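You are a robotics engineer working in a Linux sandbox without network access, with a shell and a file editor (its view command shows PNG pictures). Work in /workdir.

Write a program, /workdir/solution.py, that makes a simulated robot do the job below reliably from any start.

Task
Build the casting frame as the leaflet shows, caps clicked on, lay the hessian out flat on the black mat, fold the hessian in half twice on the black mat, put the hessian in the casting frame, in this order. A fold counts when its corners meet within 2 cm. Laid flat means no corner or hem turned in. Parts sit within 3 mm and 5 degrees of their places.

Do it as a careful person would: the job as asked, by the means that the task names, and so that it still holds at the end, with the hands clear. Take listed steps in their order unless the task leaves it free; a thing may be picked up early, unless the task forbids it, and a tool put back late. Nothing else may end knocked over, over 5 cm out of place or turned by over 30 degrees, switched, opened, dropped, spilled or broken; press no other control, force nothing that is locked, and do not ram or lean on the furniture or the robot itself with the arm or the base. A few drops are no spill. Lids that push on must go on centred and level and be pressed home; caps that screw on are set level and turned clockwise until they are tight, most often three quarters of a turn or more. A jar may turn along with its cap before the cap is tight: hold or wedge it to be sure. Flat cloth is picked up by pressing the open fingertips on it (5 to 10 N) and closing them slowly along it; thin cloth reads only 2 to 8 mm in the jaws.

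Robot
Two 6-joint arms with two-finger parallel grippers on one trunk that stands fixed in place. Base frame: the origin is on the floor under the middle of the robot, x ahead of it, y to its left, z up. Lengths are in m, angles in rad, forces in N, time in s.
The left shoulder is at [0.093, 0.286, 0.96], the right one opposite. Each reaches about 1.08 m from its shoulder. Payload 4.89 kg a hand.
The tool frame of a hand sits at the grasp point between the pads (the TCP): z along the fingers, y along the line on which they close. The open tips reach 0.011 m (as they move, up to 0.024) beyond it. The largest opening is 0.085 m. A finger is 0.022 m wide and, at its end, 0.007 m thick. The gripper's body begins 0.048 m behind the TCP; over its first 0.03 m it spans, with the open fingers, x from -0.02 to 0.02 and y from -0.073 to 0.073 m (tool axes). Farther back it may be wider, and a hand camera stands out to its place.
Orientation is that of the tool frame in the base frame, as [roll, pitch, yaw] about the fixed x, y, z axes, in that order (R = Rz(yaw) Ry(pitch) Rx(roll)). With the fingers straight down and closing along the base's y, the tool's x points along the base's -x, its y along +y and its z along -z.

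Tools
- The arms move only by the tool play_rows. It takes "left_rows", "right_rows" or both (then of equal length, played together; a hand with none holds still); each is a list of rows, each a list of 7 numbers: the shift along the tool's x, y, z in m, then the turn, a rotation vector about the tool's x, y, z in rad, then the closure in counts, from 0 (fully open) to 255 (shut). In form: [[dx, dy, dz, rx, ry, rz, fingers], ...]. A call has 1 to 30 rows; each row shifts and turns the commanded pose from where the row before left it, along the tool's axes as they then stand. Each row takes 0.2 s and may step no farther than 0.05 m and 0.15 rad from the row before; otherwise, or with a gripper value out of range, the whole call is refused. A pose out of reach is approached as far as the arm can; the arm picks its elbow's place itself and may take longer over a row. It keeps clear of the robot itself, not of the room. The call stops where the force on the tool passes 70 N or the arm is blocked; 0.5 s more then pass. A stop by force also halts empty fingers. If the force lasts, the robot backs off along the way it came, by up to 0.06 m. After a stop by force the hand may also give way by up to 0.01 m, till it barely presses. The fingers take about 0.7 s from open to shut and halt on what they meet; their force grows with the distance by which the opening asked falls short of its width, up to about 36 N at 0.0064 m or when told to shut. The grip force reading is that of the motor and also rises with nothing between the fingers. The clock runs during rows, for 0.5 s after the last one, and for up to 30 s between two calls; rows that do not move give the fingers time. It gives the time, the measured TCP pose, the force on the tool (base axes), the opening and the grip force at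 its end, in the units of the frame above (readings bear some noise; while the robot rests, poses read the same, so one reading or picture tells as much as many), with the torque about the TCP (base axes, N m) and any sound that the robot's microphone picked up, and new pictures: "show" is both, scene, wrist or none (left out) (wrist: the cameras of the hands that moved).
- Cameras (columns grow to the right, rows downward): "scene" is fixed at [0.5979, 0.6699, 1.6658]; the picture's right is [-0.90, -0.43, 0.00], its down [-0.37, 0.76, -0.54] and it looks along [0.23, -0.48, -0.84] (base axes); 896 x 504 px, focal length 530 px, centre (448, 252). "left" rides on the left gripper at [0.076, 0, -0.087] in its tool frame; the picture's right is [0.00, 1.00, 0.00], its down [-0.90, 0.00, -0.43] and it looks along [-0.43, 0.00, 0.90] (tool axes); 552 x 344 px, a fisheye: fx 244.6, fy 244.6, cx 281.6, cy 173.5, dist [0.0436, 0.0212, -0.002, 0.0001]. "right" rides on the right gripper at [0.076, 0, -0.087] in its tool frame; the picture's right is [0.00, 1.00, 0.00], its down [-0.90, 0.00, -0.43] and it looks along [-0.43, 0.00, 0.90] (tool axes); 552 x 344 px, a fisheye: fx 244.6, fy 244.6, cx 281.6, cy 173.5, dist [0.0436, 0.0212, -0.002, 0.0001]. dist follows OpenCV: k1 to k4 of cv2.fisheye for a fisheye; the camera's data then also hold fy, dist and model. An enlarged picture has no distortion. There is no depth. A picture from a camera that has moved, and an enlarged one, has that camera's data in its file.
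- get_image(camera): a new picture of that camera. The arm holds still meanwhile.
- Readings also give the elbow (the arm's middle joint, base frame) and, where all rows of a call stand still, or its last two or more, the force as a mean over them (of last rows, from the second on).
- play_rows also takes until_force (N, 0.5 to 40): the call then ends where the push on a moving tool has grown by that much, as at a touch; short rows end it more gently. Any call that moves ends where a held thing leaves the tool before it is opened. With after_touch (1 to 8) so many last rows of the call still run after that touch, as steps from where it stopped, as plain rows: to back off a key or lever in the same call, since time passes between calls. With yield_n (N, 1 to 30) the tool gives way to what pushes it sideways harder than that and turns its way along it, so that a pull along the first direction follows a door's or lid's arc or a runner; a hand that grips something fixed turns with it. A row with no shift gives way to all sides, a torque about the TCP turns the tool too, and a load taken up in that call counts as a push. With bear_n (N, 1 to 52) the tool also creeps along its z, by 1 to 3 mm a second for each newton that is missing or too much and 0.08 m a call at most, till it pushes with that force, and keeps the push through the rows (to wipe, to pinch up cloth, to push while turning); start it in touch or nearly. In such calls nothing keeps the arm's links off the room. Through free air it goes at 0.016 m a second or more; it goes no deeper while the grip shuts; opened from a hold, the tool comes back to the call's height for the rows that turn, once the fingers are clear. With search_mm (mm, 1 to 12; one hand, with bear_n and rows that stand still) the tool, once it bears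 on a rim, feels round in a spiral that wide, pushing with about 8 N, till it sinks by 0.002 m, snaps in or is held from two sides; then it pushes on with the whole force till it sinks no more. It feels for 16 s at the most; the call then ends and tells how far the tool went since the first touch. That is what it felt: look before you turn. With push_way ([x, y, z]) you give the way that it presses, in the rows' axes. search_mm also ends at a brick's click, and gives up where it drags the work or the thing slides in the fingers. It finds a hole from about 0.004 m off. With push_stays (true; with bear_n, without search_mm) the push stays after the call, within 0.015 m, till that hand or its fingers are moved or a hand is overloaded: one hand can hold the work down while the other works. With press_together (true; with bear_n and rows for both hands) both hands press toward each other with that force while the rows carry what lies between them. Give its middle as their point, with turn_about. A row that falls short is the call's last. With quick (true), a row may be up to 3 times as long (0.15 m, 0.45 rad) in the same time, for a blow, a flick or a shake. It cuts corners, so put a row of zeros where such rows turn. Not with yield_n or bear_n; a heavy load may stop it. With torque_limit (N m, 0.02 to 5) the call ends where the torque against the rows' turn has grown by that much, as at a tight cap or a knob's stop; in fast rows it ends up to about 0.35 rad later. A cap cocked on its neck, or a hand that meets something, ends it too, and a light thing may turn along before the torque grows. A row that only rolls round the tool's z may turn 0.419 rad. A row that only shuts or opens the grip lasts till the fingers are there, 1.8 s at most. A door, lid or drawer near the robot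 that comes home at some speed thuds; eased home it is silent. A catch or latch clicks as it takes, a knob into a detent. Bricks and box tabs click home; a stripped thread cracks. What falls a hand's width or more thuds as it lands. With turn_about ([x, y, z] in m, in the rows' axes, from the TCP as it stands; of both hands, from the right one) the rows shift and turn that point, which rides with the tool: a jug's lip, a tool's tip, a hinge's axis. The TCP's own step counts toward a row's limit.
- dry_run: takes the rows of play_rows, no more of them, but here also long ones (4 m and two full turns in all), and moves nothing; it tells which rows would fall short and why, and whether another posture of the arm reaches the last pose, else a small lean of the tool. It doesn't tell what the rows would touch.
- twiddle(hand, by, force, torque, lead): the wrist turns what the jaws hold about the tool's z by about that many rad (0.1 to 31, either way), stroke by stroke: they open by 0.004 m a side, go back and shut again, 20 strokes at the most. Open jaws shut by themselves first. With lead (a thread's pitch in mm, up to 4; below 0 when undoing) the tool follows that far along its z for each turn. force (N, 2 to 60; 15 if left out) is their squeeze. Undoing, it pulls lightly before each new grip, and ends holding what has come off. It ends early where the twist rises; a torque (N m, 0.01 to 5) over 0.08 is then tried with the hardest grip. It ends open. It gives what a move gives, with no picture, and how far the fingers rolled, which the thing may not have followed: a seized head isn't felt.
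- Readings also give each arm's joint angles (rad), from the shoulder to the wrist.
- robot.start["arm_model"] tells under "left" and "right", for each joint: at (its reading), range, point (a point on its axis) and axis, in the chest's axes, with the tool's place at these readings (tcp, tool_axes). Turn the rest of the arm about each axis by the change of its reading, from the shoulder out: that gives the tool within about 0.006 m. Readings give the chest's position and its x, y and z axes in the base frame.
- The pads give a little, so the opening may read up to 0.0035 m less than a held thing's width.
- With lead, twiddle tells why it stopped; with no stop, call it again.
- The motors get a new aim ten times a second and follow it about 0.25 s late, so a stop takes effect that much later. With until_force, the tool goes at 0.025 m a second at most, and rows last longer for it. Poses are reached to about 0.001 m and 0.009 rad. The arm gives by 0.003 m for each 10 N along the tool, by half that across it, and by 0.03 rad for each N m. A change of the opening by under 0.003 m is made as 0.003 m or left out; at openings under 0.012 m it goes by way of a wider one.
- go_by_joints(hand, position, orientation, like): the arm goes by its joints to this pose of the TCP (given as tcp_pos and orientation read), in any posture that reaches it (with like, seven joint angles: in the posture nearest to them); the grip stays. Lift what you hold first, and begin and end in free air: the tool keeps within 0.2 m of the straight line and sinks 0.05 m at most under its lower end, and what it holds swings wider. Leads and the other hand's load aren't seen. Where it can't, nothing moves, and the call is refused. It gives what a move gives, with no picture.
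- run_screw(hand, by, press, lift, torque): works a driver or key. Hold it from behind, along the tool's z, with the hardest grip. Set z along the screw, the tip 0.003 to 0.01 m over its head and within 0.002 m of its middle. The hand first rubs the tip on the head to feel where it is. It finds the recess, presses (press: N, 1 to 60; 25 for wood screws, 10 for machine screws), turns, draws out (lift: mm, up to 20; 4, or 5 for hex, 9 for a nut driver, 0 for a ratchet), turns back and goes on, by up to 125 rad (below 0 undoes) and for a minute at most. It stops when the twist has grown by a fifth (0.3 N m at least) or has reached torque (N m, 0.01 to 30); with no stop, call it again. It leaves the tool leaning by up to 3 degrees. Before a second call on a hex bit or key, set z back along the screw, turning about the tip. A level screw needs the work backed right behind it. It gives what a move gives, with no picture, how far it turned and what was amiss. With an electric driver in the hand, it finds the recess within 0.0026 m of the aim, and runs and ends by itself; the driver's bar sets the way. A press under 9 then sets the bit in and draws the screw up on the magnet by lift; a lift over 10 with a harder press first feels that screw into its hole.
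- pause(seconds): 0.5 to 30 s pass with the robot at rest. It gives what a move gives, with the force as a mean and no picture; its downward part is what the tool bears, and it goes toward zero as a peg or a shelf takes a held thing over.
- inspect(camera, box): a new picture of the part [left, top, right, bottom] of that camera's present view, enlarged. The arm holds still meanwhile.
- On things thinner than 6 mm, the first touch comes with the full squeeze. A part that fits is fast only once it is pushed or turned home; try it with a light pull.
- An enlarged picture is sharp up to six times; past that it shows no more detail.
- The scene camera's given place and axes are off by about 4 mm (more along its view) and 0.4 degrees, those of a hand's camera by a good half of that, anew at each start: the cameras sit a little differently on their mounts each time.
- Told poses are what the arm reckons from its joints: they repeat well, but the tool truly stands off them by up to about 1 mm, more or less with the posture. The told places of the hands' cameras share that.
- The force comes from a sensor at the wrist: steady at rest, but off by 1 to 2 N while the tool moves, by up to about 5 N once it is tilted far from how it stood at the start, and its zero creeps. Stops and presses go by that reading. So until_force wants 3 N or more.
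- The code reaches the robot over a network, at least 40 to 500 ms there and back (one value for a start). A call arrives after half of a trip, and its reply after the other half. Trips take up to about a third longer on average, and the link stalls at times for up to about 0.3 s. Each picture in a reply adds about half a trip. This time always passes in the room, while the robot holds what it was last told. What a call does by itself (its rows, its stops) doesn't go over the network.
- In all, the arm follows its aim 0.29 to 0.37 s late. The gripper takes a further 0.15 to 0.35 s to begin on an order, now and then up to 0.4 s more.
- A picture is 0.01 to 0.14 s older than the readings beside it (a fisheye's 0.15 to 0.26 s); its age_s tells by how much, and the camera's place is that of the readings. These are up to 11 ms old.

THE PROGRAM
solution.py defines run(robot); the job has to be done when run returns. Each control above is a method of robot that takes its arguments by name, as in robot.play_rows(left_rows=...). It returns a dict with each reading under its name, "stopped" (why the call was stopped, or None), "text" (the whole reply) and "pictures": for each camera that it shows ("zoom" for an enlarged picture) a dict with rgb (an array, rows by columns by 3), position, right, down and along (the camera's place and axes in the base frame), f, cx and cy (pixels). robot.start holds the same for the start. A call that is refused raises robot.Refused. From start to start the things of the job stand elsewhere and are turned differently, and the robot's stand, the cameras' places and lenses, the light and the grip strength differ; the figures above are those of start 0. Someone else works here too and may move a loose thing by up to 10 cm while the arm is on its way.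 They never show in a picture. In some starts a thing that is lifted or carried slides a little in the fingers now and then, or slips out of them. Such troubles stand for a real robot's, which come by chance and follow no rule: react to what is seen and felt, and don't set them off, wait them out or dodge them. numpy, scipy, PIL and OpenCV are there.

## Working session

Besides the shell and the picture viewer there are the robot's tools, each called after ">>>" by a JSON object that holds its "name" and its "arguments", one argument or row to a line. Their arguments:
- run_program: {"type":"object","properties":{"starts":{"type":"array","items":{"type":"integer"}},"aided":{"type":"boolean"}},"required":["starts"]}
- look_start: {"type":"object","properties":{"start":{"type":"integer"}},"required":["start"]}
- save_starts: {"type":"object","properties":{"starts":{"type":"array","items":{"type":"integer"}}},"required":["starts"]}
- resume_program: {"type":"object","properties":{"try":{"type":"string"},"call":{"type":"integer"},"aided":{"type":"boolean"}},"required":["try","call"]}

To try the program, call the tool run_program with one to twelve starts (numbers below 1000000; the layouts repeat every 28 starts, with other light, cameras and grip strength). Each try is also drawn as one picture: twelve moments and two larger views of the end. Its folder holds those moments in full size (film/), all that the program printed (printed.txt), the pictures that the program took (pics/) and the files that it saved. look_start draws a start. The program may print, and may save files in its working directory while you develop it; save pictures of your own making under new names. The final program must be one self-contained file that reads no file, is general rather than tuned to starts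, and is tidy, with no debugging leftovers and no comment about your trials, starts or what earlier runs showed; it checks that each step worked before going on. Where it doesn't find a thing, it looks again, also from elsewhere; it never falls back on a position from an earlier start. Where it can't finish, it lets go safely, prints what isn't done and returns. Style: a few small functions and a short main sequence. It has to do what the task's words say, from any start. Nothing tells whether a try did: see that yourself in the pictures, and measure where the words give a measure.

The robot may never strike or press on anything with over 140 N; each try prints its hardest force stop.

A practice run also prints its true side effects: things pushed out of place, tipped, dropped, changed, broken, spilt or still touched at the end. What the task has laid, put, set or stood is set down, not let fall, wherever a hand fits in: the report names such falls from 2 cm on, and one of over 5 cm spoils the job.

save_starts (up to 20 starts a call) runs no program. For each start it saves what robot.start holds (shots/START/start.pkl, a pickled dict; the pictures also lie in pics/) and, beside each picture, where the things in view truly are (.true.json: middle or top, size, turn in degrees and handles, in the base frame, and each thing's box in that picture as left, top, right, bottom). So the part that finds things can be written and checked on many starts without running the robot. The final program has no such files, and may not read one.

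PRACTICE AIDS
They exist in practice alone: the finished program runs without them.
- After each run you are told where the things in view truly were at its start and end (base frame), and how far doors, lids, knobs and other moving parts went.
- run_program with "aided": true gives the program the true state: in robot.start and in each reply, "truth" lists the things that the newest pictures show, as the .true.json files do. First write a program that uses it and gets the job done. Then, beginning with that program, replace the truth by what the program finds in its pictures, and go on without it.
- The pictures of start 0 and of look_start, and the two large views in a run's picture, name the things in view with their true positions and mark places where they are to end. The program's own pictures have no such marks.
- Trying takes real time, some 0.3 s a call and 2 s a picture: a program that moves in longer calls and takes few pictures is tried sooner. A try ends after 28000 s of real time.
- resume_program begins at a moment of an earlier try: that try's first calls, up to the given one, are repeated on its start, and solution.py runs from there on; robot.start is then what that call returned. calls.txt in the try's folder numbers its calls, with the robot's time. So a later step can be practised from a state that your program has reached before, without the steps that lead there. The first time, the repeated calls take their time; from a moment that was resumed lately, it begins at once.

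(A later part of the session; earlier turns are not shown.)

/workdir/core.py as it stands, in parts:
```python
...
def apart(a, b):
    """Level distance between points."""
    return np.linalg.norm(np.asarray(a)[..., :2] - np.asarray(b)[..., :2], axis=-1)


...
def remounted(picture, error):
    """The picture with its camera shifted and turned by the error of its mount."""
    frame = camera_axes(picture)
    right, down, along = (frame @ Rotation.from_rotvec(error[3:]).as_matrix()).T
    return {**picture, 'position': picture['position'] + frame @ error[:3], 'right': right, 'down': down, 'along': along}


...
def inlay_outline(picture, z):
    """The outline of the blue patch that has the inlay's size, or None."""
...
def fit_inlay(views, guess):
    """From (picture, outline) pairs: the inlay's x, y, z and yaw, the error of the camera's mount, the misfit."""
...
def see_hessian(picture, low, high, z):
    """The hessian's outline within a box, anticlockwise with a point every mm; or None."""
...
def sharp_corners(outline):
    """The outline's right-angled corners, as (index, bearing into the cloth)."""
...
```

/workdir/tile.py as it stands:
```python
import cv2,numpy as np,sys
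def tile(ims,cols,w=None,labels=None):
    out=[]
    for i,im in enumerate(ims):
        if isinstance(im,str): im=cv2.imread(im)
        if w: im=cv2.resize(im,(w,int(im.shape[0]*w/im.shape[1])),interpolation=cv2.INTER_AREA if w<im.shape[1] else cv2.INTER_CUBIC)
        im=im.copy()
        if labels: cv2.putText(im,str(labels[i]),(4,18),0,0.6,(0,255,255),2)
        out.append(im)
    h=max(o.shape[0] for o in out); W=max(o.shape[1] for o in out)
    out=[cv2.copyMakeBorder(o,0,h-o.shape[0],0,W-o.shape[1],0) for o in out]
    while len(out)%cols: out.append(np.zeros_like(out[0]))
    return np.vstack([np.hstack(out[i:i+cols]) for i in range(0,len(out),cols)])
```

```bash
cd /workdir && cat src/d_see_cloth.py && cat dev.py && cat x.py && cat mk.py && cat solution.py
```

```text
# ---------------------------------------------------------------- finding the mat and the hessian

HESSIAN = np.array([0.273, 0.254])
MAT = np.array([0.32, 0.37, 0.002])
Mat = namedtuple('Mat', 'near y z edge')            # x of its near side, y of its middle, its top, x of the table's edge


def runs_of(flags, along):
    """The stretches of a line over which flags hold, as (from, to)."""
    ends = np.flatnonzero(np.diff(np.r_[0, flags, 0])).reshape(-1, 2)
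    return [(along[a], along[b - 1]) for a, b in ends if b - a > 8]


def see_mat(picture, z):
    """The black mat and the table's edge, told by the green of the table; or None."""
    grid = plane_grid(on_plane(picture, (276, 200), z), 0.26, z, 0.001)
    redness, blueness, _ = cv2.split(sample(picture, shades(picture), grid))
    green = (redness < 0.05) & (redness + blueness < -0.16) & (2 * redness - blueness < 0.2)
    strips = runs_of(green[:, 160:360].mean(1) > 0.5, grid[:, 0, 0])
    if not strips:
        return None
    edge, near = strips[0]
    beside = (grid[:, 0, 0] > near + 0.01) & (grid[:, 0, 0] < near + 0.15)
    for right, left in runs_of(green[beside].mean(0) < 0.5, grid[0, :, 1]):
        if abs(left - right - MAT[1]) < 0.02:
            return Mat(near, (left + right) / 2, z, edge)
    return None


def see_hessian(picture, low, high, z):
    """The hessian's outline within a box, anticlockwise with a point every mm; or None."""
    grid = plane_grid(np.add(low, high) / 2, np.subtract(high, low).max() / 2, z, 0.0007)
    image = np.nan_to_num(sample(picture, shades(picture), grid))
    redness, blueness, light = cv2.split(image)
    inside = np.all((grid[..., :2] > low) & (grid[..., :2] < high), -1)
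    cloth = blobs(cv2.erode(np.uint8(inside & (blueness < -0.33) & (redness > 0.05)), disc(9)), 5000)
    if not cloth:
        return None
    seeds = np.int32(cv2.erode(np.uint8((blueness > -0.2) | (redness < -0.05)), disc(5)) | ~inside)
    cv2.fillPoly(seeds, cloth[:1], 2)
    regions = cv2.watershed(np.uint8(np.clip(np.dstack([light * 45, 128 + 120 * image[..., :2]]), 0, 255)), seeds)
    pixels = blobs(cv2.morphologyEx(np.uint8(regions != 1), cv2.MORPH_OPEN, disc(3)))[0]
    outline = gaussian_filter1d(grid[pixels[:, 1], pixels[:, 0], :2], 1.5, axis=0, mode='wrap')
    way = np.r_[0, np.cumsum(apart(outline[1:], outline[:-1]))]
    return np.array([np.interp(np.arange(0, way[-1], 0.001), way, part) for part in outline.T]).T


def sharp_corners(outline):
    """The outline's right-angled corners, as (index, bearing into the cloth)."""
    def arms(reach):
        ahead, behind = (np.roll(outline, k, 0) - outline for k in (-reach, reach))
        return bearing(ahead.T), (bearing(behind.T) - bearing(ahead.T)) % 360
    (_, close), (ahead, wide) = arms(10), arms(25)
    tips = (close == minimum_filter1d(close, 41, mode='wrap')) & (close < 120) & (np.abs(wide - 88) < 25)
    return [(i, ahead[i] + wide[i] / 2) for i in np.flatnonzero(tips)]


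def quadrangle(outline):
    """Where the four sides' lines meet: near left, near right, far right, far left."""
    centre, _, turn = cv2.minAreaRect(np.float32(outline))
    lines = []
    for facing in nearest(turn, 0, 90) + np.array([90, 180, 270, 0]):
        out, along = (outline - centre) @ heading(facing), (outline - centre) @ heading(facing + 90)
        side = outline[(out > 0) & (np.abs(along) < 0.75 * along.max())]
        dx, dy, x, y = cv2.fitLine(np.float32(side * 1000), cv2.DIST_L1, 0, 0.01, 0.01).ravel()
        lines.append(np.cross((x / 1000, y / 1000, 1), (dx, dy, 0)))
    meets = np.cross(lines, np.roll(lines, -1, 0))
    return meets[:, :2] / meets[:, 2:]


def extent(corners):
    """A quadrangle's length away from the robot and its width."""
    return apart(corners, np.roll(corners, 1, 0)).reshape(2, 2).mean(0)


def is_oblong(outline, size, slack):
    """Whether an outline fills an oblong of a size, right into its corners."""
    corners = quadrangle(outline)
    filled = cv2.contourArea(np.float32(outline)) / cv2.contourArea(np.float32(corners))
    blunt = apart(outline[:, None], corners).min(0).max()
    misfit = np.abs(np.sort(extent(corners)) - np.sort(size)).max()
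    note('oblong', corners, extent(corners), filled, blunt, misfit)
    return misfit < slack and blunt < slack and abs(filled - 1) < 0.04
"""development hooks: logging, saving of pictures, truth"""
import sys,pickle,time,os
sys.path.insert(0,'/workdir')
import numpy as np, core
from core import *
np.set_printoptions(precision=4,suppress=True,linewidth=200)
T0=time.time()
class D: n=0; calls=0; truth=None; rig=None; log=open('log.txt','w'); quiet=()
def fmt(a):
    if isinstance(a,Hand): return f"{a.name[0].upper()}{np.round(a.pose[:3],4)}{np.round(a.pose[3:],1)} F{a.read('force')} T{a.read('ft_torque')} w={a.width}"
    if isinstance(a,(float,np.floating)): return '%.4f'%a
    return str(a).replace('\n','')
def note(*a):
    s=f'[{D.calls} p{D.n} {time.time()-T0:.0f}s] '+' '.join(map(fmt,a)); D.log.write(s+'\n'); D.log.flush()
core.note=note
class Spy:
    def __init__(s,r): s.r=r; s.start=r.start; s.Refused=r.Refused
    def __getattr__(s,k):
        f=getattr(s.r,k)
        def call(**kw):
            rep=f(**kw); D.calls+=1
            if rep.get('truth'): D.truth=rep['truth']
            if k in('inspect','get_image'):
                D.n+=1; p=dict(list(rep['pictures'].values())[0]); p['truth']=rep.get('truth'); p['cam']=kw['camera']
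                if D.rig: p['read']={k:v for k,v in D.rig.state.items() if k not in('pictures','text','arm_model','truth')}; p['err']=getattr(D.rig,kw['camera']).mount_error.copy() if kw['camera']!='scene' else None
                pickle.dump(p,open('p%03d.pkl'%D.n,'wb'))
            else:
                ex={a:v for a,v in rep.items() if 'joints allow' not in a and not a.startswith(('left_','right_','chest','time_s','text','pictures','truth')) and v is not None and 'as much as was asked' not in str(v)}
                if ex: note('   *',str(ex)[:300])
            return rep
        return call
def rig_for(robot):
    D.rig=Rig(Spy(robot)); return D.rig
def truth(name): return [t for t in D.truth or [] if t['name']==name]
def scene(rig,P=(0.785,-0.015,0.78),r=100):
    if not hasattr(D,'sc'): D.sc=rig.robot.r.get_image(camera='scene')['pictures']['scene']; D.calls+=1
    u,v=project(D.sc,P); return rig.robot.inspect(camera='scene',box=[int(b) for b in (max(0,u-r),max(0,v-r),min(895,u+r),min(503,v+r))])
core.truth=truth
from dev import *
TOUCH=0.7665
def hes(g=None):
    if g is not None: g.robot.get_image(camera='scene')
    return truth('hessian')[0]
def C(g=None): return np.array(hes(g)['own_corners'])
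def rep(g,tag,fresh=False):
    h=hes(g if fresh else None); print(tag,h['own_corners'],h['lies_open'],h['top_z'])
def pinch(h,p,yaw,w,F=6,jaw=0.003):
    h.go((pose(p,0.82,yaw),w),pose(p,0.774,yaw)); h.feel(pose(p,0.75,yaw),4)
    z=h.pose[2]; h.grip(0,jaw=jaw,bear_n=F); print('pinch',h.name,'z %.4f %.4f'%(z,h.pose[2]),'w',h.width)
def near(h): return h.look(70,205)
def top(g):
    L,R=g.left,g.right
    g.move({L:shifted(L.pose,(0,0,0.06)),R:shifted(R.pose,(0,0,0.06))},{L:pose((0.62,0.3),0.95,L.pose[3]),R:(pose((0.75,-0.02),0.98,0),OPEN)},still=2)
    return R.look(135,150)
def arc(a,b,peak,n=10):
    legs=[]
    for s in np.linspace(0,1,n+1)[1:]:
        k=0.25*(1-np.cos(np.pi*s))+0.5*s
        legs.append({h:shifted(a[h]+(b[h]-a[h])*k,(0,0,peak*np.sin(np.pi*s))) for h in a})
    return legs
def pinch(h,p,yaw,w,F=6,jaw=0.003,lift=0.012):
    h.go((pose(p,0.80,yaw),w),pose(p,0.774,yaw),still=1); h.feel(pose(p,0.75,yaw),4)
    z=h.pose[2]; ok=h.go((None,0),still=2,jaw=jaw,bear_n=F); w0=h.width
    if not ok: h.go((None,0),still=2)
    h.go(shifted(h.pose,(0,0,lift)),step=0.006,still=1)
    print('pinch',h.name,'z %.4f'%z,'w',w0,h.width,ok); return h.width>0.0008
def cpinch(h,tip,az,yaw,din=0.034,dout=0.002,F=8,anchor=1,lift=0.004,jaw=0.003):
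    u=heading(az); w=din+dout; p=np.array(tip[:2])+u*(din-w/2)
    h.go((pose(p,0.80,yaw),w),pose(p,0.774,yaw),still=1); h.feel(pose(p,0.75,yaw),4)
    z=h.pose[2]; ok=h.go((shifted(h.pose,u*w/2*anchor),0),still=2,jaw=jaw,bear_n=F); w0=h.width
    if not ok: h.go((None,0),still=2)
    h.go(shifted(h.pose,(0,0,lift)),step=0.006,still=1)
    print('pinch',h.name,'z %.4f'%z,'w',w0,h.width,ok,h.pose[:3]); return h.width>0.0008
def cpinch(h,tip,az,yaw,din=0.034,dout=0.002,F=8,anchor=1,lift=0.004,jaw=0.003,tilt=0,z0=0.80):
    u=heading(az); w=din+dout; ln=tilt*u; p=np.array(tip[:2])+u*(din-w/2-TIP*np.radians(tilt))
    h.go((pose(p,z0,yaw,ln),w),pose(p,0.778,yaw,ln),still=1); h.feel(pose(p,0.75,yaw,ln),4)
    z=h.pose[2]; ok=h.go((shifted(h.pose,u*w/2*anchor),0),still=2,jaw=jaw,bear_n=F); w0=h.width
    if not ok: h.go((None,0),still=2)
    h.go(shifted(h.pose,(0,0,lift)),step=0.006,still=1)
    print('pinch',h.name,'z %.4f'%z,'w',w0,h.width,ok,h.pose[:3]); return h.width>0.0008
def mpinch(g,spots,w=0.05,F=8,jaw=0.003):
    g.move({h:(pose(p,0.82,y),w) for h,(p,y) in spots.items()},{h:pose(p,0.774,y) for h,(p,y) in spots.items()},still=1)
    for h,(p,y) in spots.items(): h.feel(pose(p,0.75,y),4)
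    ok=g.move({h:(None,0) for h in spots},jaw=jaw,still=2,bear_n=F)
    if not ok: g.move({h:(None,0) for h in spots},still=2)
    print('pinch',[(h.width,h.pose[:3]) for h in spots],ok)
def W(g,x,z,w,lean=0,yc=-0.015,yl=-135,yr=-45):
    return {g.left:pose((x,yc+w/2),z,yl,(lean,0)),g.right:pose((x,yc-w/2),z,yr,(lean,0))}
def sides(c): return np.round(np.linalg.norm(c-np.roll(c,-1,0),axis=1),3)
def rep(g,tag,fresh=False):
    h=hes(g if fresh else None); print(tag,h['own_corners'],h['lies_open'],h['top_z'],sides(np.array(h['own_corners'])))
def gaps(g):
    c=C(); print('  gaps',[(f'{i}{j}',int(1000*np.linalg.norm(c[i]-c[j]))) for i,j in itertools.combinations(range(4),2)])
def diag(c): return np.round([np.linalg.norm(c[0]-c[2]),np.linalg.norm(c[1]-c[3])],4)
def fold1(g,c,bias=0.0,w=0.05,F=8,inset=0.025,look=True):
    L,R=g.left,g.right
    a,b=(c[0]+c[3])[:2]/2,(c[1]+c[2])[:2]/2; u=unit(a-b); yaw=bearing(u); v=heading(yaw-90)
    mpinch(g,{L:(a-inset*u+bias*v,yaw-180),R:(b+inset*u+bias*v,yaw-180)},w=w,F=F); near(L); d=C()-c; print('moved',d[:,0])
    s={L:L.pose,R:R.pose}
    at=lambda d,z,lean=0:{h:pose(s[h][:2]+d*v,z,s[h][3],-lean*v) for h in s}
    g.move(at(0,0.90),at(0.08,0.905),step=0.015,still=2)
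    g.move(at(0.07,0.88),at(0.02,0.84,-10),at(-0.03,0.80,-25),at(-0.05,0.775,-35),at(-0.06,0.773,-35),step=0.015,still=1)
    g.move({h:(None,0.025) for h in s},still=2)
    g.move(at(-0.09,0.80,-35)); top(g); rep(g,'fold1'); c=C(); print('  e1',(c[0]-c[3])*1000,(c[1]-c[2])*1000)
def steps(g,h,tip,az,yaw,din,dout,tilt,F=8,n=4,d=0.009):
    u=heading(az); w=din+dout; ln=tilt*u; p=np.array(tip[:2])+u*(din-w/2-TIP*np.radians(tilt))
    h.go((pose(p,0.82,yaw,ln),w),pose(p,0.782,yaw,ln),still=1); h.feel(pose(p,0.75,yaw,ln),4); h.go(None,still=2,bear_n=F); near(h); print('touch',h.pose[2],h.read('ft_torque'))
    for k in range(n):
        dd=d if k<n-1 else h.opening
        h.go((shifted(h.pose,u*dd/2),h.opening-dd),jaw=0.003,bear_n=F); near(h); print(h.width,h.pose[2],h.read('force'),h.read('ft_torque'),C()[:,1:].ravel())
def foldx(g,c,w=0.05,F=8,inset=0.028,bias=0):
    L,R=g.left,g.right
    a,b=(c[2]+c[3])[:2]/2,(c[0]+c[1])[:2]/2; u=unit(b-a); yaw=bearing(u); v=heading(yaw+90)
    g.move({L:pose((0.62,0.05),0.86,0),R:pose((0.86,-0.1),0.86,0)})
    mpinch(g,{L:(a+inset*u+bias*v,yaw),R:(b-inset*u+bias*v,yaw)},w=w,F=F); d=C(g)-c; print('moved',d[:,1])
    s={L:L.pose,R:R.pose}
    at=lambda d,z,lean=0:{h:pose(s[h][:2]+d*v,z,s[h][3],lean*v) for h in s}
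    g.move(at(0,0.89),at(0.08,0.895),step=0.015,still=2); rep(g,'hang',True)
    g.move(at(0.07,0.875),at(0.02,0.835,10),at(-0.03,0.797,25),at(-0.05,0.775,35),at(-0.06,0.773,35),step=0.015,still=1); print('calls',D.calls)
    g.move({h:(None,0.025) for h in s},still=2)
    g.move(at(-0.09,0.80,35),at(-0.09,0.86,0)); over(g); rep(g,'fold1'); c=C(); print('  e1',(c[0]-c[1])*1000,(c[3]-c[2])*1000)
def over(g):
    L,R=g.left,g.right
    g.move({L:pose((0.60,0.3),0.95,0),R:(pose((0.73,-0.02),0.98,0),OPEN)},still=2); return R.look(135,150)
EDGE=0.59; Z=0.743
def tipat(x,y,z,lean,yaw=-90):
    return backed(pose((x,y),z,yaw,(lean,0)),TIP)
def facegrip(g,h,y,lean=72,z=Z,yaw=-90):
    at=tipat(EDGE-0.006,y,z,lean,yaw)
    h.go((pose((0.50,y),0.87,yaw,(40,0)),0.06),backed(at,0.06),still=1); h.look(110,170)
    h.go(at,step=0.015,still=1); h.look(110,170); h.grip(0,jaw=0.008); h.look(110,170); print('face',h.width,h.read('force'))
def pose_of(p,tool,yaw0):
    lean = heading(bearing(tool[:, 2])) * np.degrees(np.arccos(np.clip(-tool[2, 2], -1, 1)))
    return np.array([*p,nearest(-bearing(axes([0,0,0,0,*lean]).T@tool[:,0]),yaw0,360),*lean])
def pair(g,mid,z,span,lean,turn=0,splay=12):
    out={}
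    for h in (g.left,g.right):
        tool=spin(turn)@Rotation.from_euler('xy',(-h.side*splay,-lean),degrees=True).as_matrix()@axes(pose((0,0),0,-90*h.side))
        tip=np.r_[np.array(mid)+h.side*span/2*heading(turn+90),z]
        out[h]=pose_of(tip-TIP*tool[:,2],tool,turn-90*h.side)
    return out
def opened(P,w): return {h:(p,w) for h,p in P.items()}
def facegrip2(g,y,span,lean=68):
    L,R=g.left,g.right
    at=pair(g,(EDGE-0.007,y),Z,span,lean)
    g.move(opened(pair(g,(0.52,y),0.87,span+0.1,40),0.06),{h:backed(p,0.05) for h,p in at.items()},still=1)
    print(g.move(at,step=0.015,still=1)); L.look(110,170); g.move({h:(None,0) for h in at},jaw=0.008,still=2); L.look(110,170); print('face',L.width,R.width,L.read('force'),R.read('force'),L.pose,R.pose)
import glob
open('/workdir/core.py','w').write(''.join(open(f).read() for f in sorted(glob.glob('/workdir/src/*.py'))))
import sys; sys.path.insert(0,'/workdir')
from x import *
def run(robot):
    g=rig_for(robot); L,R=g.left,g.right
    R.go(pose((0.55,-0.35),1.05,0))
    F=find_frame(L); pickle.dump(tuple(F),open('frame.pk','wb'))
    for at in (pose((0.80,-0.015),1.0,0),pose((0.78,0.04),0.98,-90),pose((0.72,-0.015),1.0,0),pose((0.66,-0.015),0.98,0)):
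        L.go(at,still=2); L.look(150,150)
```

```bash
cd /workdir && ls runs | tail -40; ls runs/051_start10 runs/052_start30; for r in 038 039 046 050 051; do for d in runs/${r}_start10; do echo == $d; ls $d | head -20; cat $d/solution.py 2>/dev/null; done; done; cat /tmp/s.py; cat ortho.py; cat sh.py
```

```text
024_start21
025_start9
026_start10
027_start10
028_start10
029_start10
030_start10
031_start10
032_start10
033_start10
034_start10
035_start10
036_start10
037_start10
038_start10
039_start10
040_start10
041_start10
042_start10
043_start10
044_start10
045_start10
046_start10
047_start10
048_start10
049_start10
050_start10
051_start10
052_start30
052_start31
052_start32
052_start33
052_start34
052_start35
052_start36
052_start37
052_start38
052_start39
052_start40
052_start41
runs/051_start10:
calls.txt
film
film.png
log.txt
p001.pkl
p002.pkl
p003.pkl
p004.pkl
p005.pkl
p006.pkl
p007.pkl
p008.pkl
p009.pkl
p010.pkl
p011.pkl
p012.pkl
p013.pkl
p014.pkl
pics
printed.txt
solution.py

runs/052_start30:
calls.txt
film
film.png
frame.pk
log.txt
p001.pkl
p002.pkl
p003.pkl
p004.pkl
p005.pkl
p006.pkl
p007.pkl
p008.pkl
p009.pkl
p010.pkl
pics
printed.txt
solution.py
== runs/038_start10
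calls.txt
film
film.png
log.txt
p001.pkl
p002.pkl
p003.pkl
p004.pkl
p005.pkl
p006.pkl
p007.pkl
p008.pkl
p009.pkl
p010.pkl
p011.pkl
pics
printed.txt
solution.py
import sys; sys.path.insert(0,'/workdir')
from x import *
def run(robot):
    g=rig_for(robot); L,R=g.left,g.right
    c=C(g)
    g.move({L:pose((0.62,0.3),1.0,-93),R:pose((0.82,-0.12),0.9,78)})
    cpinch(R,c[2],168,78,din=0.04,dout=0.004,z0=0.83,tilt=2); near(R); rep(g,'R')
    R.go(pose((0.87,-0.14),0.80,78,(0,15)),step=0.015); c=C(g)
    L.go(pose((0.68,0.0),0.88,-93))
    cpinch(L,c[3],-3,-93,din=0.044,dout=-0.006,z0=0.83); near(L); rep(g,'L')
    g.move({L:pose((0.70,0.02),0.92,-100),R:pose((0.81,-0.14),0.92,20)},W(g,0.78,1.07,0.18),step=0.025)
    g.move(W(g,0.78,1.07,0.26),step=0.003,until_force=3); w=L.pose[1]-R.pose[1]-0.005; print(w); near(R); rep(g,'taut')
    V=lambda x,z,lean=0:W(g,x,z,w,lean)
    g.move(V(0.93,1.05),step=0.02,still=4); print(L.pose,R.pose); scene(g,(0.85,0,0.85),80); rep(g,'far')
    g.move(V(0.93,1.02),V(0.87,0.985),V(0.79,0.90),V(0.72,0.83),V(0.68,0.795),V(0.668,0.775),step=0.014); near(L); near(R); rep(g,'low')
    for h,az in((L,-45),(R,45)): h.feel(shifted(h.pose,(0,0,-0.02)),4)
    g.move({h:(shifted(h.pose,-0.022*heading(az)),0.044) for h,az in((L,-45),(R,45))},jaw=0.003,bear_n=5,still=1); near(L); near(R); rep(g,'spread')
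    top(g); rep(g,'end')
== runs/039_start10
calls.txt
film
film.png
log.txt
p001.pkl
p002.pkl
p003.pkl
p004.pkl
p005.pkl
p006.pkl
p007.pkl
p008.pkl
p009.pkl
pics
printed.txt
solution.py
import sys; sys.path.insert(0,'/workdir')
from x import *
def run(robot):
    g=rig_for(robot); L,R=g.left,g.right
    c=C(g)
    sp={L:(c[3,:2]+(0.02,-0.02),-135),R:(c[2,:2]+(0.02,0.02),-45)}
    g.move({h:(pose(p,0.82,y),0.03) for h,(p,y) in sp.items()},{h:pose(p,0.772,y) for h,(p,y) in sp.items()},still=1)
    g.move({h:None for h in sp},still=4,bear_n=4); print(L.pose[2],R.pose[2])
    g.move({h:shifted(h.pose,(-0.015,0.002*h.side)) for h in sp},step=0.004,bear_n=4); near(L); rep(g,'drag')
    g.move({h:shifted(h.pose,(0,0,0.04)) for h in sp}); c=C(g); rep(g,'smooth')
    a,b=(c[0]+c[3])[:2]/2,(c[1]+c[2])[:2]/2; u=unit(a-b); yaw=bearing(u)
    mpinch(g,{L:(a-0.025*u,yaw-180),R:(b+0.025*u,yaw-180)}); near(L); near(R); rep(g,'pinched')
    s={L:L.pose,R:R.pose}; v=heading(yaw-90)
    at=lambda d,z,lean=0:{h:pose(s[h][:2]+d*v,z,s[h][3],-lean*v) for h in s}
    g.move(at(0,0.90),at(0.08,0.905),step=0.012,still=3); R.look(170,172); rep(g,'hang')
    g.move(at(0.07,0.88),at(0.02,0.84,-10),at(-0.03,0.80,-25),at(-0.05,0.775,-35),at(-0.06,0.773,-35),step=0.012,still=1); scene(g,(0.78,0,0.78),65); rep(g,'down')
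    g.move({h:(None,0.025) for h in s},still=2); near(R)
    g.move(at(-0.09,0.80,-35)); top(g); rep(g,'end')
== runs/046_start10
calls.txt
film
film.png
log.txt
p001.pkl
p002.pkl
p003.pkl
p004.pkl
p005.pkl
p006.pkl
p007.pkl
pics
printed.txt
solution.py
import sys; sys.path.insert(0,'/workdir')
from x import *
def run(robot):
    g=rig_for(robot); L,R=g.left,g.right
    c=C(g); foldx(g,c); c=C()
    x=max(c[:2,0])+0.022; y=c[0,1]-0.068; ln=(12,0)
    R.go((pose((x,y),0.82,0,ln),0.08),pose((x,y),0.772,0,ln),still=1); R.feel(pose((x,y),0.745,0,ln),3); print(R.pose)
    for k in range(2):
        R.go(shifted(R.pose,(-0.044,0)),step=0.006,bear_n=2); R.look(120,190); rep(g,'push'); print(R.pose[:3],R.read('force'))
    R.go(shifted(R.pose,(0.02,0,0.003)),shifted(R.pose,(0.02,0,0.06)),pose((0.68,0.0),0.95,0),still=1); R.look(135,150); rep(g,'up')
== runs/050_start10
calls.txt
film
film.png
log.txt
p001.pkl
p002.pkl
p003.pkl
p004.pkl
p005.pkl
p006.pkl
p007.pkl
pics
printed.txt
solution.py
import sys; sys.path.insert(0,'/workdir')
from x import *
def run(robot):
    g=rig_for(robot); L,R=g.left,g.right
    s={L:L.pose,R:R.pose}; print(s[L],s[R]); d=apart(s[L],s[R]); y0=s[L][1]
    e={L:pose((0.593,y0),s[L][2],0,(0,35)),R:pose((0.593+d,y0),s[R][2],0,(0,35))}
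    g.move(e,step=0.012,still=1)
    g.move({h:(None,0.025) for h in s},still=2)
    g.move({h:shifted(e[h],(0,-0.03,0.027)) for h in s},{h:pose(e[h][:2]+(0,-0.03),0.86) for h in s})
    g.move({L:pose((0.55,0.2),0.92,-45),R:(pose((0.68,-0.02),0.98,0),OPEN)},still=2); R.look(135,150); rep(g,'slid'); c=C(); print('calls',D.calls)
    y=c[2:,1].mean()-0.064; span=0.094; xe=c[:2,0].mean(); dy=c[:2,1].mean()-c[2:,1].mean()
    R.go(pose((0.55,-0.2),0.92,45))
    facegrip2(g,y,span); print('calls',D.calls)
    T=lambda x,z,l,k:pair(g,(x,y+dy*k),Z+z,span,l)
    g.move(T(0.60,0.03,62,0.1),T(0.64,0.065,45,0.25),T(0.70,0.085,20,0.5),T(0.76,0.07,-5,0.75),T(0.80,0.045,-15,0.9),T(xe-0.026,0.024,-18,1),step=0.012,still=1); L.look(110,172); rep(g,'over'); print('calls',D.calls,L.pose,R.pose)
    g.move({h:(shifted(h.pose,(0.008,0)),0.016) for h in s},still=2); L.look(110,172); rep(g,'open')
    g.move({h:shifted(h.pose,(0.03,0,-0.008)) for h in s},step=0.006,still=1); L.look(110,172); rep(g,'comb')
    g.move(T(xe,0.08,0,1),{L:pose((0.65,0.25),0.95,-45),R:pose((0.7,-0.2),0.95,45)}); over(g); rep(g,'fold2'); gaps(g); print('calls',D.calls)
== runs/051_start10
calls.txt
film
film.png
log.txt
p001.pkl
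p002.pkl
p003.pkl
p004.pkl
p005.pkl
p006.pkl
p007.pkl
p008.pkl
p009.pkl
p010.pkl
p011.pkl
p012.pkl
p013.pkl
p014.pkl
pics
printed.txt
import sys; sys.path.insert(0,'/workdir')
from x import *
def run(robot):
    g=rig_for(robot); L,R=g.left,g.right
    y=-0.018
    R.go(pose((0.62,-0.3),0.95,0)); L.go(pose((0.72,y),0.88,-90)); L.look(110,130)
    steps(g,L,(0.703,y),0,-90,0.028,0.008,6,F=6,n=3); gaps(g)
    s=L.pose; print(s); x=EDGE-0.025+0.024
    L.go(pose((x,y),s[2]+0.002,-90),step=0.012,still=1); L.look(110,172); rep(g,'pulled'); gaps(g)
    L.go((shifted(L.pose,(-0.02,0)),0.04),still=2); L.go(pose((0.57,y),0.86,-90)); L.look(110,130); rep(g,'let go'); gaps(g); print('calls',D.calls)
    facegrip(g,L,y); print('calls',D.calls)
    T=lambda x,z,l,y=y:tipat(x,y,z,l)
    L.go(T(0.60,0.78,60),T(0.64,0.85,30),T(0.68,0.90,0),T(0.70,0.95,0),step=0.015,still=3); L.look(150,172); rep(g,'hang'); gaps(g)
    y=0.305
    L.go(T(0.84,0.95,0,y),step=0.02,still=3)
    L.go(T(0.84,0.885,0,y),T(0.815,0.855,5,y),T(0.77,0.815,20,y),T(0.735,0.785,35,y),T(0.725,0.772,35,y),step=0.012,still=1); L.look(120,172); rep(g,'down')
    L.go((None,0.02),still=2); L.go(shifted(L.pose,(-0.02,0,0.01)),backed(shifted(L.pose,(-0.02,0,0.01)),0.05),step=0.01); L.look(120,172)
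    L.go((pose((0.79,0.305),0.90,0),OPEN),still=1); L.look(110,130); rep(g,'end'); gaps(g)
import sys,pickle,glob,cv2,numpy as np
sys.path.insert(0,'/workdir')
import core
from core import *
np.set_printoptions(precision=4,suppress=True,linewidth=200)
core.note=print
T=np.array([[0.867,-0.114],[0.679,-0.031]])
for d in sorted(glob.glob('runs/052*')):
    F=pickle.load(open(d+'/frame.pk','rb')); z=F[2]+0.002; out=[]
    for n in (7,8,9,10):
        p=pickle.load(open(d+'/p%03d.pkl'%n,'rb'))
        o=see_hessian(p,(0.6,-0.2),(0.96,0.17),z+0.001)
        cs=sharp_corners(o); P=np.array([o[i] for i,a in cs]); k=apart(P[:,None],T).argmin(0)
        out.append(f"{len(cs)} {np.round((P[k]-T)*1000).astype(int).ravel()}{[int(cs[j][1]%360) for j in k]}")
        if n==9: m=see_mat(p,z)
    print(d[-2:],np.array(m),*out)
print([(o[i],i,a) for i,a in cs],len(o))
import sys,pickle,glob,cv2,numpy as np
sys.path.insert(0,'/workdir')
from core import *
def ortho(p,c=(0.78,0.0),half=0.2,z=0.744,cell=0.0005):
    g=plane_grid(c,half,z,cell)[::-1,::-1].copy()
    im=np.nan_to_num(sample(p,p['rgb'].astype(np.float32),g))[...,::-1].astype(np.uint8).copy()
    px=lambda q:(int(round((c[1]+half-q[1])/cell)),int(round((c[0]+half-q[0])/cell)))
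    for k in np.arange(-1,2,0.05):
        u,v=px((k,k)); cv2.line(im,(u,0),(u,8),(255,255,255)); cv2.line(im,(0,v),(8,v),(255,255,255))
        cv2.putText(im,'%.2f'%k,(u-14,20),0,0.38,(255,255,255)); cv2.putText(im,'%.2f'%k,(10,v+4),0,0.38,(255,255,255))
    for t in p.get('truth') or []:
        if t['name']=='hessian':
            for i,q in enumerate(t['own_corners']):
                u=on_plane(p,project(p,q),z); cv2.circle(im,px(u),2,(0,0,255),-1); cv2.putText(im,str(i),(px(u)[0]+4,px(u)[1]-4),0,0.4,(0,255,255))
    return im
if __name__=='__main__':
    c=eval(sys.argv[1]); half=float(sys.argv[2]); ims=[]
    for a in sys.argv[3:]:
        r,n=a.split(':')
        for d in sorted(glob.glob(f'runs/{r}*')):
            fs=sorted(glob.glob(d+'/p*.pkl')); f=fs[int(n)-1 if int(n)>0 else int(n)]
            im=ortho(pickle.load(open(f,'rb')),c,half,cell=half/250); cv2.putText(im,d[5:]+f[-9:-4],(150,495),0,0.5,(0,255,0)); ims.append(im)
    while len(ims)>3 and len(ims)%3: ims.append(ims[0]*0)
    cv2.imwrite('v/a.jpg',np.vstack([np.hstack(ims[i:i+3]) for i in range(0,len(ims),3)]))
import sys,pickle,glob,os
from tile import *
d=sorted(glob.glob('runs/*'))
run=[x for x in d if os.path.basename(x).startswith(sys.argv[1])][-1]
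cols=int(sys.argv[2]); w=int(sys.argv[3]); names=sys.argv[4:]
fs=[]
for n in names: fs+=sorted(glob.glob(f'{run}/{n}.pkl'),key=os.path.getmtime)
ims=[pickle.load(open(f,'rb'))['rgb'][...,::-1] for f in fs]
cv2.imwrite('v/a.jpg',tile(ims,cols,w,[os.path.basename(f)[:-4] for f in fs]))
```

```bash
cd /workdir && python3 mk.py && python3 /tmp/s.py; for d in runs/052*; do grep frame $d/log.txt; done; python3 -c "
import pickle
p=pickle.load(open('runs/052_start30/p007.pkl','rb'))
print({k:v for k,v in p.items() if k not in('rgb','read','truth')})
for t in p['truth']: print(t)
"
```

```text
30 [ 0.6242 -0.0136  0.7421  0.5892] 3 [-1  2 -1  0][186, 349] 3 [ 2 -3  0 -1][182, 347] 3 [ 0  2 -1  1][186, 348] 3 [1 1 0 2][185, 348]
31 [ 0.6253 -0.0176  0.7424  0.5923] 3 [-1 -2  1 -3][182, 349] 3 [-3  2  0  1][187, 347] 4 [-3 -2  0 -3][184, 349] 3 [-3 -3  0 -2][182, 348]
32 [ 0.6233 -0.0137  0.7429  0.5903] 3 [-4  1 -1  1][182, 349] 2 [ -1   5  87 128][186, 333] 3 [-4  1 -2  1][184, 349] 3 [-4  2 -2  1][186, 348]
33 [ 0.6293 -0.0174  0.7424  0.5953] 3 [ 4 -2  5 -2][183, 348] 2 [ -2  -3  85 121][184, 332] 3 [-98 166   5  -2][14, 348] 2 [-183   81    5   -2][348, 348]
34 [ 0.6233 -0.0153  0.7431  0.5893] 3 [-2 -1 -2 -1][182, 348] 3 [-3  3 -2  3][186, 347] 4 [-2  0 -2  0][184, 349] 2 [-189   83   -1    0][348, 348]
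35 [ 0.6237 -0.0135  0.7425  0.5897] 3 [-4  2 -2  3][184, 347] 3 [-2  5  0  3][187, 349] 3 [-5  2 -2  2][185, 347] 1 [-190   85   -2    2][348, 348]
36 [ 0.6221 -0.0143  0.7424  0.5911] 3 [-5  2 -1  1][182, 348] 3 [-4  7  1  7][186, 345] 5 [-7  3 -2  0][185, 349] 2 [-191   84   -3    1][347, 347]
37 [ 0.623  -0.0163  0.7427  0.59  ] 3 [-3 -2 -2 -2][183, 349] 1 [-102  208   86  125][334, 334] 4 [-3 -3 -2 -2][182, 349] 2 [-190   82   -2   -1][347, 347]
38 [ 0.6306 -0.0171  0.7415  0.5976] 3 [ 4 -1  6 -2][183, 348] 3 [-2  2  1 -1][188, 348] 4 [ 3 -1  6 -1][185, 348] 3 [-90 170   5  -1][13, 347]
39 [ 0.625  -0.0139  0.7423  0.592 ] 3 [0 1 1 1][181, 348] 2 [-186   84    2    1][348, 348] 3 [-103  169    1    2][15, 347] 3 [0 3 0 1][187, 348]
40 [ 0.628  -0.0159  0.742   0.594 ] 3 [1 0 3 0][184, 348] 2 [ -1   1  86 126][183, 332] 4 [ 1 -1  3 -2][184, 349] 3 [-95 171   3  -2][18, 349]
41 [ 0.6293 -0.0161  0.7422  0.5963] 3 [ 5  0  5 -1][185, 349] 3 [ 1 -4  1 -4][186, 347] 3 [6 0 6 0][186, 347] 3 [ 8 -4  6 -1][182, 348]
[(array([ 0.8748, -0.1178]), np.int64(266), np.float64(182.0265711836712)), (array([0.8132, 0.0861]), np.int64(520), np.float64(-80.80911090075809)), (array([ 0.6854, -0.0316]), np.int64(713), np.float64(-11.480163100320063))] 716
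[13 p6 14s] frame [0.7686 0.305  0.7591 0.1242] [-1.3268 -1.5141  1.8687 -2.2185 -0.2292  0.9636] 0.0004
[13 p6 14s] frame [ 0.7701  0.3039  0.7594 -0.0945] [-0.0867  1.6133 -3.0111  0.0909  4.0861  1.1075] 0.0004
[13 p6 22s] frame [ 0.7704  0.3061  0.7599 -0.2443] [-0.3102  1.5222  0.7752 -2.5907  0.3202  0.4104] 0.0004
[13 p6 18s] frame [ 0.7709  0.3055  0.7594 -0.0917] [ 0.8121 -3.096  -1.7453 -0.2603  5.0535  0.3944] 0.0004
[13 p6 18s] frame [ 0.7689  0.3065  0.7601 -0.0934] [-0.3151 -0.9048  0.802  -4.3053  5.0522  1.1413] 0.0004
[13 p6 19s] frame [ 0.7691  0.3062  0.7595 -0.3516] [-0.7721  0.5115 -1.8205 -5.0906  2.1771  0.3287] 0.0004
[13 p6 22s] frame [ 0.769   0.3069  0.7594 -0.2383] [ 0.5336  2.4522 -5.1171 -3.4678  1.7017  0.3208] 0.0004
[13 p6 16s] frame [ 0.7697  0.3037  0.7597 -0.2308] [-0.0202 -0.2939  0.5053 -6.153   0.1902  0.0691] 0.0004
[13 p6 21s] frame [0.7713 0.3061 0.7585 0.025 ] [ 0.9454 -1.3476 -4.1976  0.2615  4.5019  1.0143] 0.0004
[13 p6 17s] frame [0.7702 0.3058 0.7593 0.0632] [-1.004   1.204  -1.7247  1.9256  1.0133  0.3545] 0.0004
[13 p6 16s] frame [ 0.7714  0.3071  0.759  -0.1526] [ 1.7343 -0.7621 -1.8003 -1.5642  2.2213  0.6893] 0.0004
[13 p6 14s] frame [0.7713 0.3055 0.7592 0.0287] [-0.2122 -2.8252  1.3586  3.8855  2.7065  0.2319] 0.0004
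{'position': array([ 0.7226, -0.0151,  1.0868]), 'right': array([ 0.0015,  1.    , -0.0013]), 'down': array([ 9.048e-01, -8.000e-04,  4.258e-01]), 'along': array([ 0.4258, -0.0019, -0.9048]), 'f': 338.3, 'cx': 277.2, 'cy': 328.5, 'age_s': 0.249, 'cam': 'left', 'err': array([-0.00132676, -0.00151413,  0.00186874, -0.00221849, -0.00022917,
        0.00096365])}
{'name': 'long fence', 'centre': [0.936, 0.335, 0.758], 'size': [0.248, 0.018, 0.036], 'yaw': -96.0, 'tilt': 0, 'foot_top_z': [0.74, 0.776]}
{'name': 'short fence', 'centre': [0.979, 0.015, 0.758], 'size': [0.218, 0.018, 0.036], 'yaw': -86.0, 'tilt': 0, 'foot_top_z': [0.74, 0.776]}
{'name': 'long fence', 'centre': [1.018, 0.332, 0.758], 'size': [0.248, 0.018, 0.036], 'yaw': -93.0, 'tilt': 0, 'foot_top_z': [0.74, 0.776]}
{'name': 'short fence', 'centre': [1.033, 0.025, 0.758], 'size': [0.218, 0.018, 0.036], 'yaw': -94.0, 'tilt': 0, 'foot_top_z': [0.74, 0.776]}
{'name': 'pin cap', 'centre': [0.642, 0.46, 0.749], 'size': [0.018, 0.018, 0.018], 'yaw': -31.0, 'tilt': 0, 'foot_top_z': [0.74, 0.758]}
{'name': 'pin cap', 'centre': [0.733, 0.477, 0.749], 'size': [0.018, 0.018, 0.018], 'yaw': 5.0, 'tilt': 0, 'foot_top_z': [0.74, 0.758]}
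{'name': 'pin cap', 'centre': [0.804, 0.496, 0.749], 'size': [0.018, 0.018, 0.018], 'yaw': 8.0, 'tilt': 0, 'foot_top_z': [0.74, 0.758]}
{'name': 'pin cap', 'centre': [0.852, 0.492, 0.749], 'size': [0.018, 0.018, 0.018], 'yaw': -10.0, 'tilt': 0, 'foot_top_z': [0.74, 0.758]}
{'name': 'hessian', 'centre': [0.782, -0.016, 0.759], 'corners': [[0.804, 0.091, 0.768], [0.679, -0.031, 0.743], [0.784, -0.144, 0.762], [0.867, -0.114, 0.743]], 'top_z': 0.798, 'own_corners': [[0.764, 0.093, 0.743], [0.796, -0.004, 0.743], [0.867, -0.114, 0.743], [0.679, -0.031, 0.743]], 'lies_open': 0.35}
{'name': 'black mat', 'top': [0.785, -0.015, 0.742], 'size': [0.37, 0.32], 'yaw': -90.0}
{'name': 'casting frame', 'top': [0.77, 0.305, 0.761], 'size': [0.166, 0.196], 'yaw': -90.0}
{'name': 'red peg', 'centre': [0.79, -0.26, 0.748], 'size': [0.076, 0.02, 0.016], 'yaw': -95.0, 'tilt': 0, 'foot_top_z': [0.74, 0.756]}
{'name': 'yellow peg', 'centre': [0.85, -0.26, 0.748], 'size': [0.076, 0.02, 0.016], 'yaw': -86.0, 'tilt': 0, 'foot_top_z': [0.74, 0.756]}
{'name': 'blue tin', 'centre': [1.03, -0.17, 0.757], 'size': [0.1, 0.11, 0.035], 'yaw': -90.0, 'tilt': 0, 'foot_top_z': [0.74, 0.775]}
{'name': 'casting frame leaflet', 'centre': [1.168, 0.149, 0.873], 'size': [0.42, 0.193, 0.265], 'yaw': -89.0, 'tilt': 0, 'foot_top_z': [0.74, 1.005]}
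```

```bash
cd /workdir && python3 -c "
import pickle,glob
for d in sorted(glob.glob('runs/052*')):
    p=pickle.load(open(d+'/p007.pkl','rb')); T={t['name']:t for t in p['truth']}
    print(d,T['hessian']['own_corners'][2:],T['black mat'],T['casting frame']['top'],T['casting frame']['yaw'],p['read']['chest position'],p['age_s'],p['f'],p['cx'],p['cy'],p['rgb'].shape)
"; cat runs/052_start33/pics/*zoom*.json | head -40; ls runs/052_start33/pics
```

```text
runs/052_start30 [[0.867, -0.114, 0.743], [0.679, -0.031, 0.743]] {'name': 'black mat', 'top': [0.785, -0.015, 0.742], 'size': [0.37, 0.32], 'yaw': -90.0} [0.77, 0.305, 0.761] -90.0 [0.0, -0.0001, 0.9599] 0.249 338.3 277.2 328.5 (552, 552, 3)
runs/052_start31 [[0.867, -0.114, 0.743], [0.679, -0.031, 0.743]] {'name': 'black mat', 'top': [0.785, -0.015, 0.742], 'size': [0.37, 0.32], 'yaw': -90.0} [0.77, 0.305, 0.761] -90.0 [0.0001, 0.0001, 0.96] 0.201 338.3 277.2 328.5 (552, 552, 3)
runs/052_start32 [[0.867, -0.114, 0.743], [0.679, -0.031, 0.743]] {'name': 'black mat', 'top': [0.785, -0.015, 0.742], 'size': [0.37, 0.32], 'yaw': -90.0} [0.77, 0.305, 0.761] -90.0 [0.0001, -0.0001, 0.9601] 0.174 338.3 277.2 328.5 (552, 552, 3)
runs/052_start33 [[0.867, -0.114, 0.743], [0.679, -0.031, 0.743]] {'name': 'black mat', 'top': [0.785, -0.015, 0.742], 'size': [0.37, 0.32], 'yaw': -90.0} [0.77, 0.305, 0.761] -90.0 [0.0001, -0.0001, 0.9602] 0.184 338.3 277.2 328.5 (552, 552, 3)
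runs/052_start34 [[0.867, -0.114, 0.743], [0.679, -0.031, 0.743]] {'name': 'black mat', 'top': [0.785, -0.015, 0.742], 'size': [0.37, 0.32], 'yaw': -90.0} [0.77, 0.305, 0.761] -90.0 [-0.0003, -0.0001, 0.9602] 0.178 338.3 277.2 328.5 (552, 552, 3)
runs/052_start35 [[0.867, -0.114, 0.743], [0.679, -0.031, 0.743]] {'name': 'black mat', 'top': [0.785, -0.015, 0.742], 'size': [0.37, 0.32], 'yaw': -90.0} [0.77, 0.305, 0.761] -90.0 [0.0001, -0.0001, 0.9598] 0.193 338.3 277.2 328.5 (552, 552, 3)
runs/052_start36 [[0.867, -0.114, 0.743], [0.679, -0.031, 0.743]] {'name': 'black mat', 'top': [0.785, -0.015, 0.742], 'size': [0.37, 0.32], 'yaw': -90.0} [0.77, 0.305, 0.761] -90.0 [0.0001, 0.0002, 0.96] 0.187 338.3 277.2 328.5 (552, 552, 3)
runs/052_start37 [[0.867, -0.114, 0.743], [0.679, -0.031, 0.743]] {'name': 'black mat', 'top': [0.785, -0.015, 0.742], 'size': [0.37, 0.32], 'yaw': -90.0} [0.77, 0.305, 0.761] -90.0 [-0.0001, -0.0001, 0.96] 0.243 338.3 277.2 328.5 (552, 552, 3)
runs/052_start38 [[0.867, -0.114, 0.743], [0.679, -0.031, 0.743]] {'name': 'black mat', 'top': [0.785, -0.015, 0.742], 'size': [0.37, 0.32], 'yaw': -90.0} [0.77, 0.305, 0.761] -90.0 [-0.0, 0.0002, 0.9599] 0.228 338.3 277.2 328.5 (552, 552, 3)
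runs/052_start39 [[0.867, -0.114, 0.743], [0.679, -0.031, 0.743]] {'name': 'black mat', 'top': [0.785, -0.015, 0.742], 'size': [0.37, 0.32], 'yaw': -90.0} [0.77, 0.305, 0.761] -90.0 [-0.0, 0.0001, 0.96] 0.204 338.3 277.2 328.5 (552, 552, 3)
runs/052_start40 [[0.867, -0.114, 0.743], [0.679, -0.031, 0.743]] {'name': 'black mat', 'top': [0.785, -0.015, 0.742], 'size': [0.37, 0.32], 'yaw': -90.0} [0.77, 0.305, 0.761] -90.0 [0.0, 0.0002, 0.9601] 0.229 338.3 277.2 328.5 (552, 552, 3)
runs/052_start41 [[0.867, -0.114, 0.743], [0.679, -0.031, 0.743]] {'name': 'black mat', 'top': [0.785, -0.015, 0.742], 'size': [0.37, 0.32], 'yaw': -90.0} [0.77, 0.305, 0.761] -90.0 [0.0, -0.0, 0.9599] 0.173 338.3 277.2 328.5 (552, 552, 3)
{"position": [0.6254, 0.3797, 1.1864], "right": [0.0009, 1.0, 0.0004], "down": [0.9031, -0.0009, 0.4293], "along": [0.4293, -0.0, -0.9031], "f": 282.1, "cx": 277.2, "cy": 279.1, "age_s": 0.2}{"position": [0.7674, 0.2899, 1.051], "right": [-0.8643, 0.503, 0.0011], "down": [0.4897, 0.8406, 0.2314], "along": [0.1154, 0.2006, -0.9729], "f": 403.9, "cx": 277.4, "cy": 379.3, "age_s": 0.198}{"position": [0.7072, 0.3026, 1.0165], "right": [-0.0035, 1.0, 0.0001], "down": [0.9034, 0.003, 0.4287], "along": [0.4287, 0.0016, -0.9034], "f": 403.9, "cx": 277.4, "cy": 379.3, "age_s": 0.2}{"position": [0.6633, 0.3951, 1.0722], "right": [0.6402, 0.7682, -0.0017], "down": [0.6264, -0.5207, 0.5802], "along": [0.4448, -0.3724, -0.8146], "f": 403.9, "cx": 277.4, "cy": 379.3, "age_s": 0.189}{"position": [0.7748, 0.3371, 1.0463], "right": [1.0, -0.0051, 0.0011], "down": [-0.0053, -0.9539, 0.2999], "along": [-0.0004, -0.2999, -0.954], "f": 403.9, "cx": 277.4, "cy": 379.3, "age_s": 0.188}{"position": [0.8348, 0.3369, 1.0165], "right": [0.4993, -0.8664, -0.0037], "down": [-0.7811, -0.452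, 0.4307], "along": [-0.3749, -0.2122, -0.9025], "f": 403.9, "cx": 277.4, "cy": 379.3, "age_s": 0.2}{"position": [0.7237, -0.0149, 1.0868], "right": [0.0054, 1.0, -0.001], "down": [0.9027, -0.0045, 0.4302], "along": [0.4302, -0.0033, -0.9027], "f": 338.3, "cx": 277.2, "cy": 328.5, "age_s": 0.184}{"position": [0.7812, 0.1153, 1.0664], "right": [1.0, 0.0069, -0.0064], "down": [0.009, -0.9024, 0.4309], "along": [-0.0027, -0.4309, -0.9025], "f": 338.3, "cx": 277.2, "cy": 328.5, "age_s": 0.195}{"position": [0.6446, -0.0145, 1.0866], "right": [0.0019, 1.0, -0.0007], "down": [0.9008, -0.0014, 0.4342], "along": [0.4342, -0.0014, -0.9008], "f": 338.3, "cx": 277.2, "cy": 328.5, "age_s": 0.204}{"position": [0.5856, -0.0149, 1.0674], "right": [0.0017, 1.0, 0.0003], "down": [0.9047, -0.0017, 0.4259], "along": [0.4259, -0.0005, -0.9047], "f": 338.3, "cx": 277.2, "cy": 328.5, "age_s": 0.203}000_left.json
000_left.png
000_right.json
000_right.png
000_scene.json
000_scene.png
003_zoom.json
003_zoom.png
006_zoom.json
006_zoom.png
008_zoom.json
008_zoom.png
011_zoom.json
011_zoom.png
013_zoom.json
013_zoom.png
016_zoom.json
016_zoom.png
019_zoom.json
019_zoom.png
021_zoom.json
021_zoom.png
024_zoom.json
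024_zoom.png
026_zoom.json
026_zoom.png
```

```bash
cd /workdir && cat > /tmp/c.py <<'E'
import sys,pickle,glob,cv2,numpy as np
sys.path.insert(0,'/workdir')
import core
from core import *
np.set_printoptions(precision=1,suppress=True,linewidth=200)
core.note=print
T=np.array([[0.867,-0.114],[0.679,-0.031]])
for d in sorted(glob.glob('runs/052*')):
    P=[pickle.load(open(d+'/p%03d.pkl'%n,'rb')) for n in range(1,11)]
    views=[(p,inlay_outline(p,0.76)) for p in P[1:6]]
    views=[v for v in views if v[1] is not None]
    inlay,err,mis=fit_inlay(views,np.array([0.77,0.305,0.76,0]))
    out=[]
    for e in (np.zeros(6),err):
      for n in (6,):
        p=remounted(P[n],e)
        o=see_hessian(p,(0.6,-0.2),(0.96,0.17),0.743)
        cs=sharp_corners(o); Q=np.array([o[i] for i,a in cs]); k=apart(Q[:,None],T).argmin(0)
        out.append(np.round((Q[k]-T)*1000,1).ravel())
    print(d[-2:],len(views),err*1000,P[6]['err']*1000,*out)
E
python3 /tmp/c.py
```

```text
30 5 [-1.3 -1.5  1.9 -2.2 -0.2  1. ] [-1.3 -1.5  1.9 -2.2 -0.2  1. ] [-1.2  1.3 -1.4  0.4] [-1.8 -0.1 -0.9 -0.3]
31 5 [-0.1  1.6 -3.   0.1  4.1  1.1] [-0.1  1.6 -3.   0.1  4.1  1.1] [-1.3 -1.9  1.  -2.1] [ 0.  -1.6  0.8 -1.4]
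32 5 [-0.3  1.5  0.8 -2.6  0.3  0.4] [-0.3  1.5  0.8 -2.6  0.3  0.4] [-3.9  1.3 -1.7  0.4] [-0.6  0.1  1.   0.6]
33 5 [ 0.8 -3.1 -1.7 -0.3  5.1  0.4] [ 0.8 -3.1 -1.7 -0.3  5.1  0.4] [ 3.8 -2.1  5.  -1.9] [0.2 1.2 1.7 0.8]
34 5 [-0.3 -0.9  0.8 -4.3  5.1  1.1] [-0.3 -0.9  0.8 -4.3  5.1  1.1] [-2.  -1.  -2.  -0.6] [-1.1  0.6 -0.7  0.2]
35 5 [-0.8  0.5 -1.8 -5.1  2.2  0.3] [-0.8  0.5 -1.8 -5.1  2.2  0.3] [-4.   2.3 -1.7  2.4] [-1.6  1.9 -0.6  1.9]
36 5 [ 0.5  2.5 -5.1 -3.5  1.7  0.3] [ 0.5  2.5 -5.1 -3.5  1.7  0.3] [-5.4  2.1 -0.9  1.1] [-1.8  1.8 -0.5  1.5]
37 5 [-0.  -0.3  0.5 -6.2  0.2  0.1] [-0.  -0.3  0.5 -6.2  0.2  0.1] [-1.8 -3.5 -2.  -2.3] [-187.9   81.2    0.1   -1.8]
38 5 [ 0.9 -1.3 -4.2  0.3  4.5  1. ] [ 0.9 -1.3 -4.2  0.3  4.5  1. ] [ 3.7 -0.9  6.6 -1.7] [2.1 0.6 2.9 0.9]
39 5 [-1.   1.2 -1.7  1.9  1.   0.4] [-1.   1.2 -1.7  1.9  1.   0.4] [-0.1 -1.3  1.  -0.3] [-0.1  1.2  0.7  1.1]
40 5 [ 1.7 -0.8 -1.8 -1.6  2.2  0.7] [ 1.7 -0.8 -1.8 -1.6  2.2  0.7] [ 0.8  0.4  3.2 -0.5] [0.9 2.8 2.3 1.4]
41 5 [-0.2 -2.8  1.4  4.   2.7  0.2] [-0.2 -2.8  1.4  3.9  2.7  0.2] [ 5.8 -2.1  5.2 -1. ] [-185.8   83.3    2.2    0.3]
```

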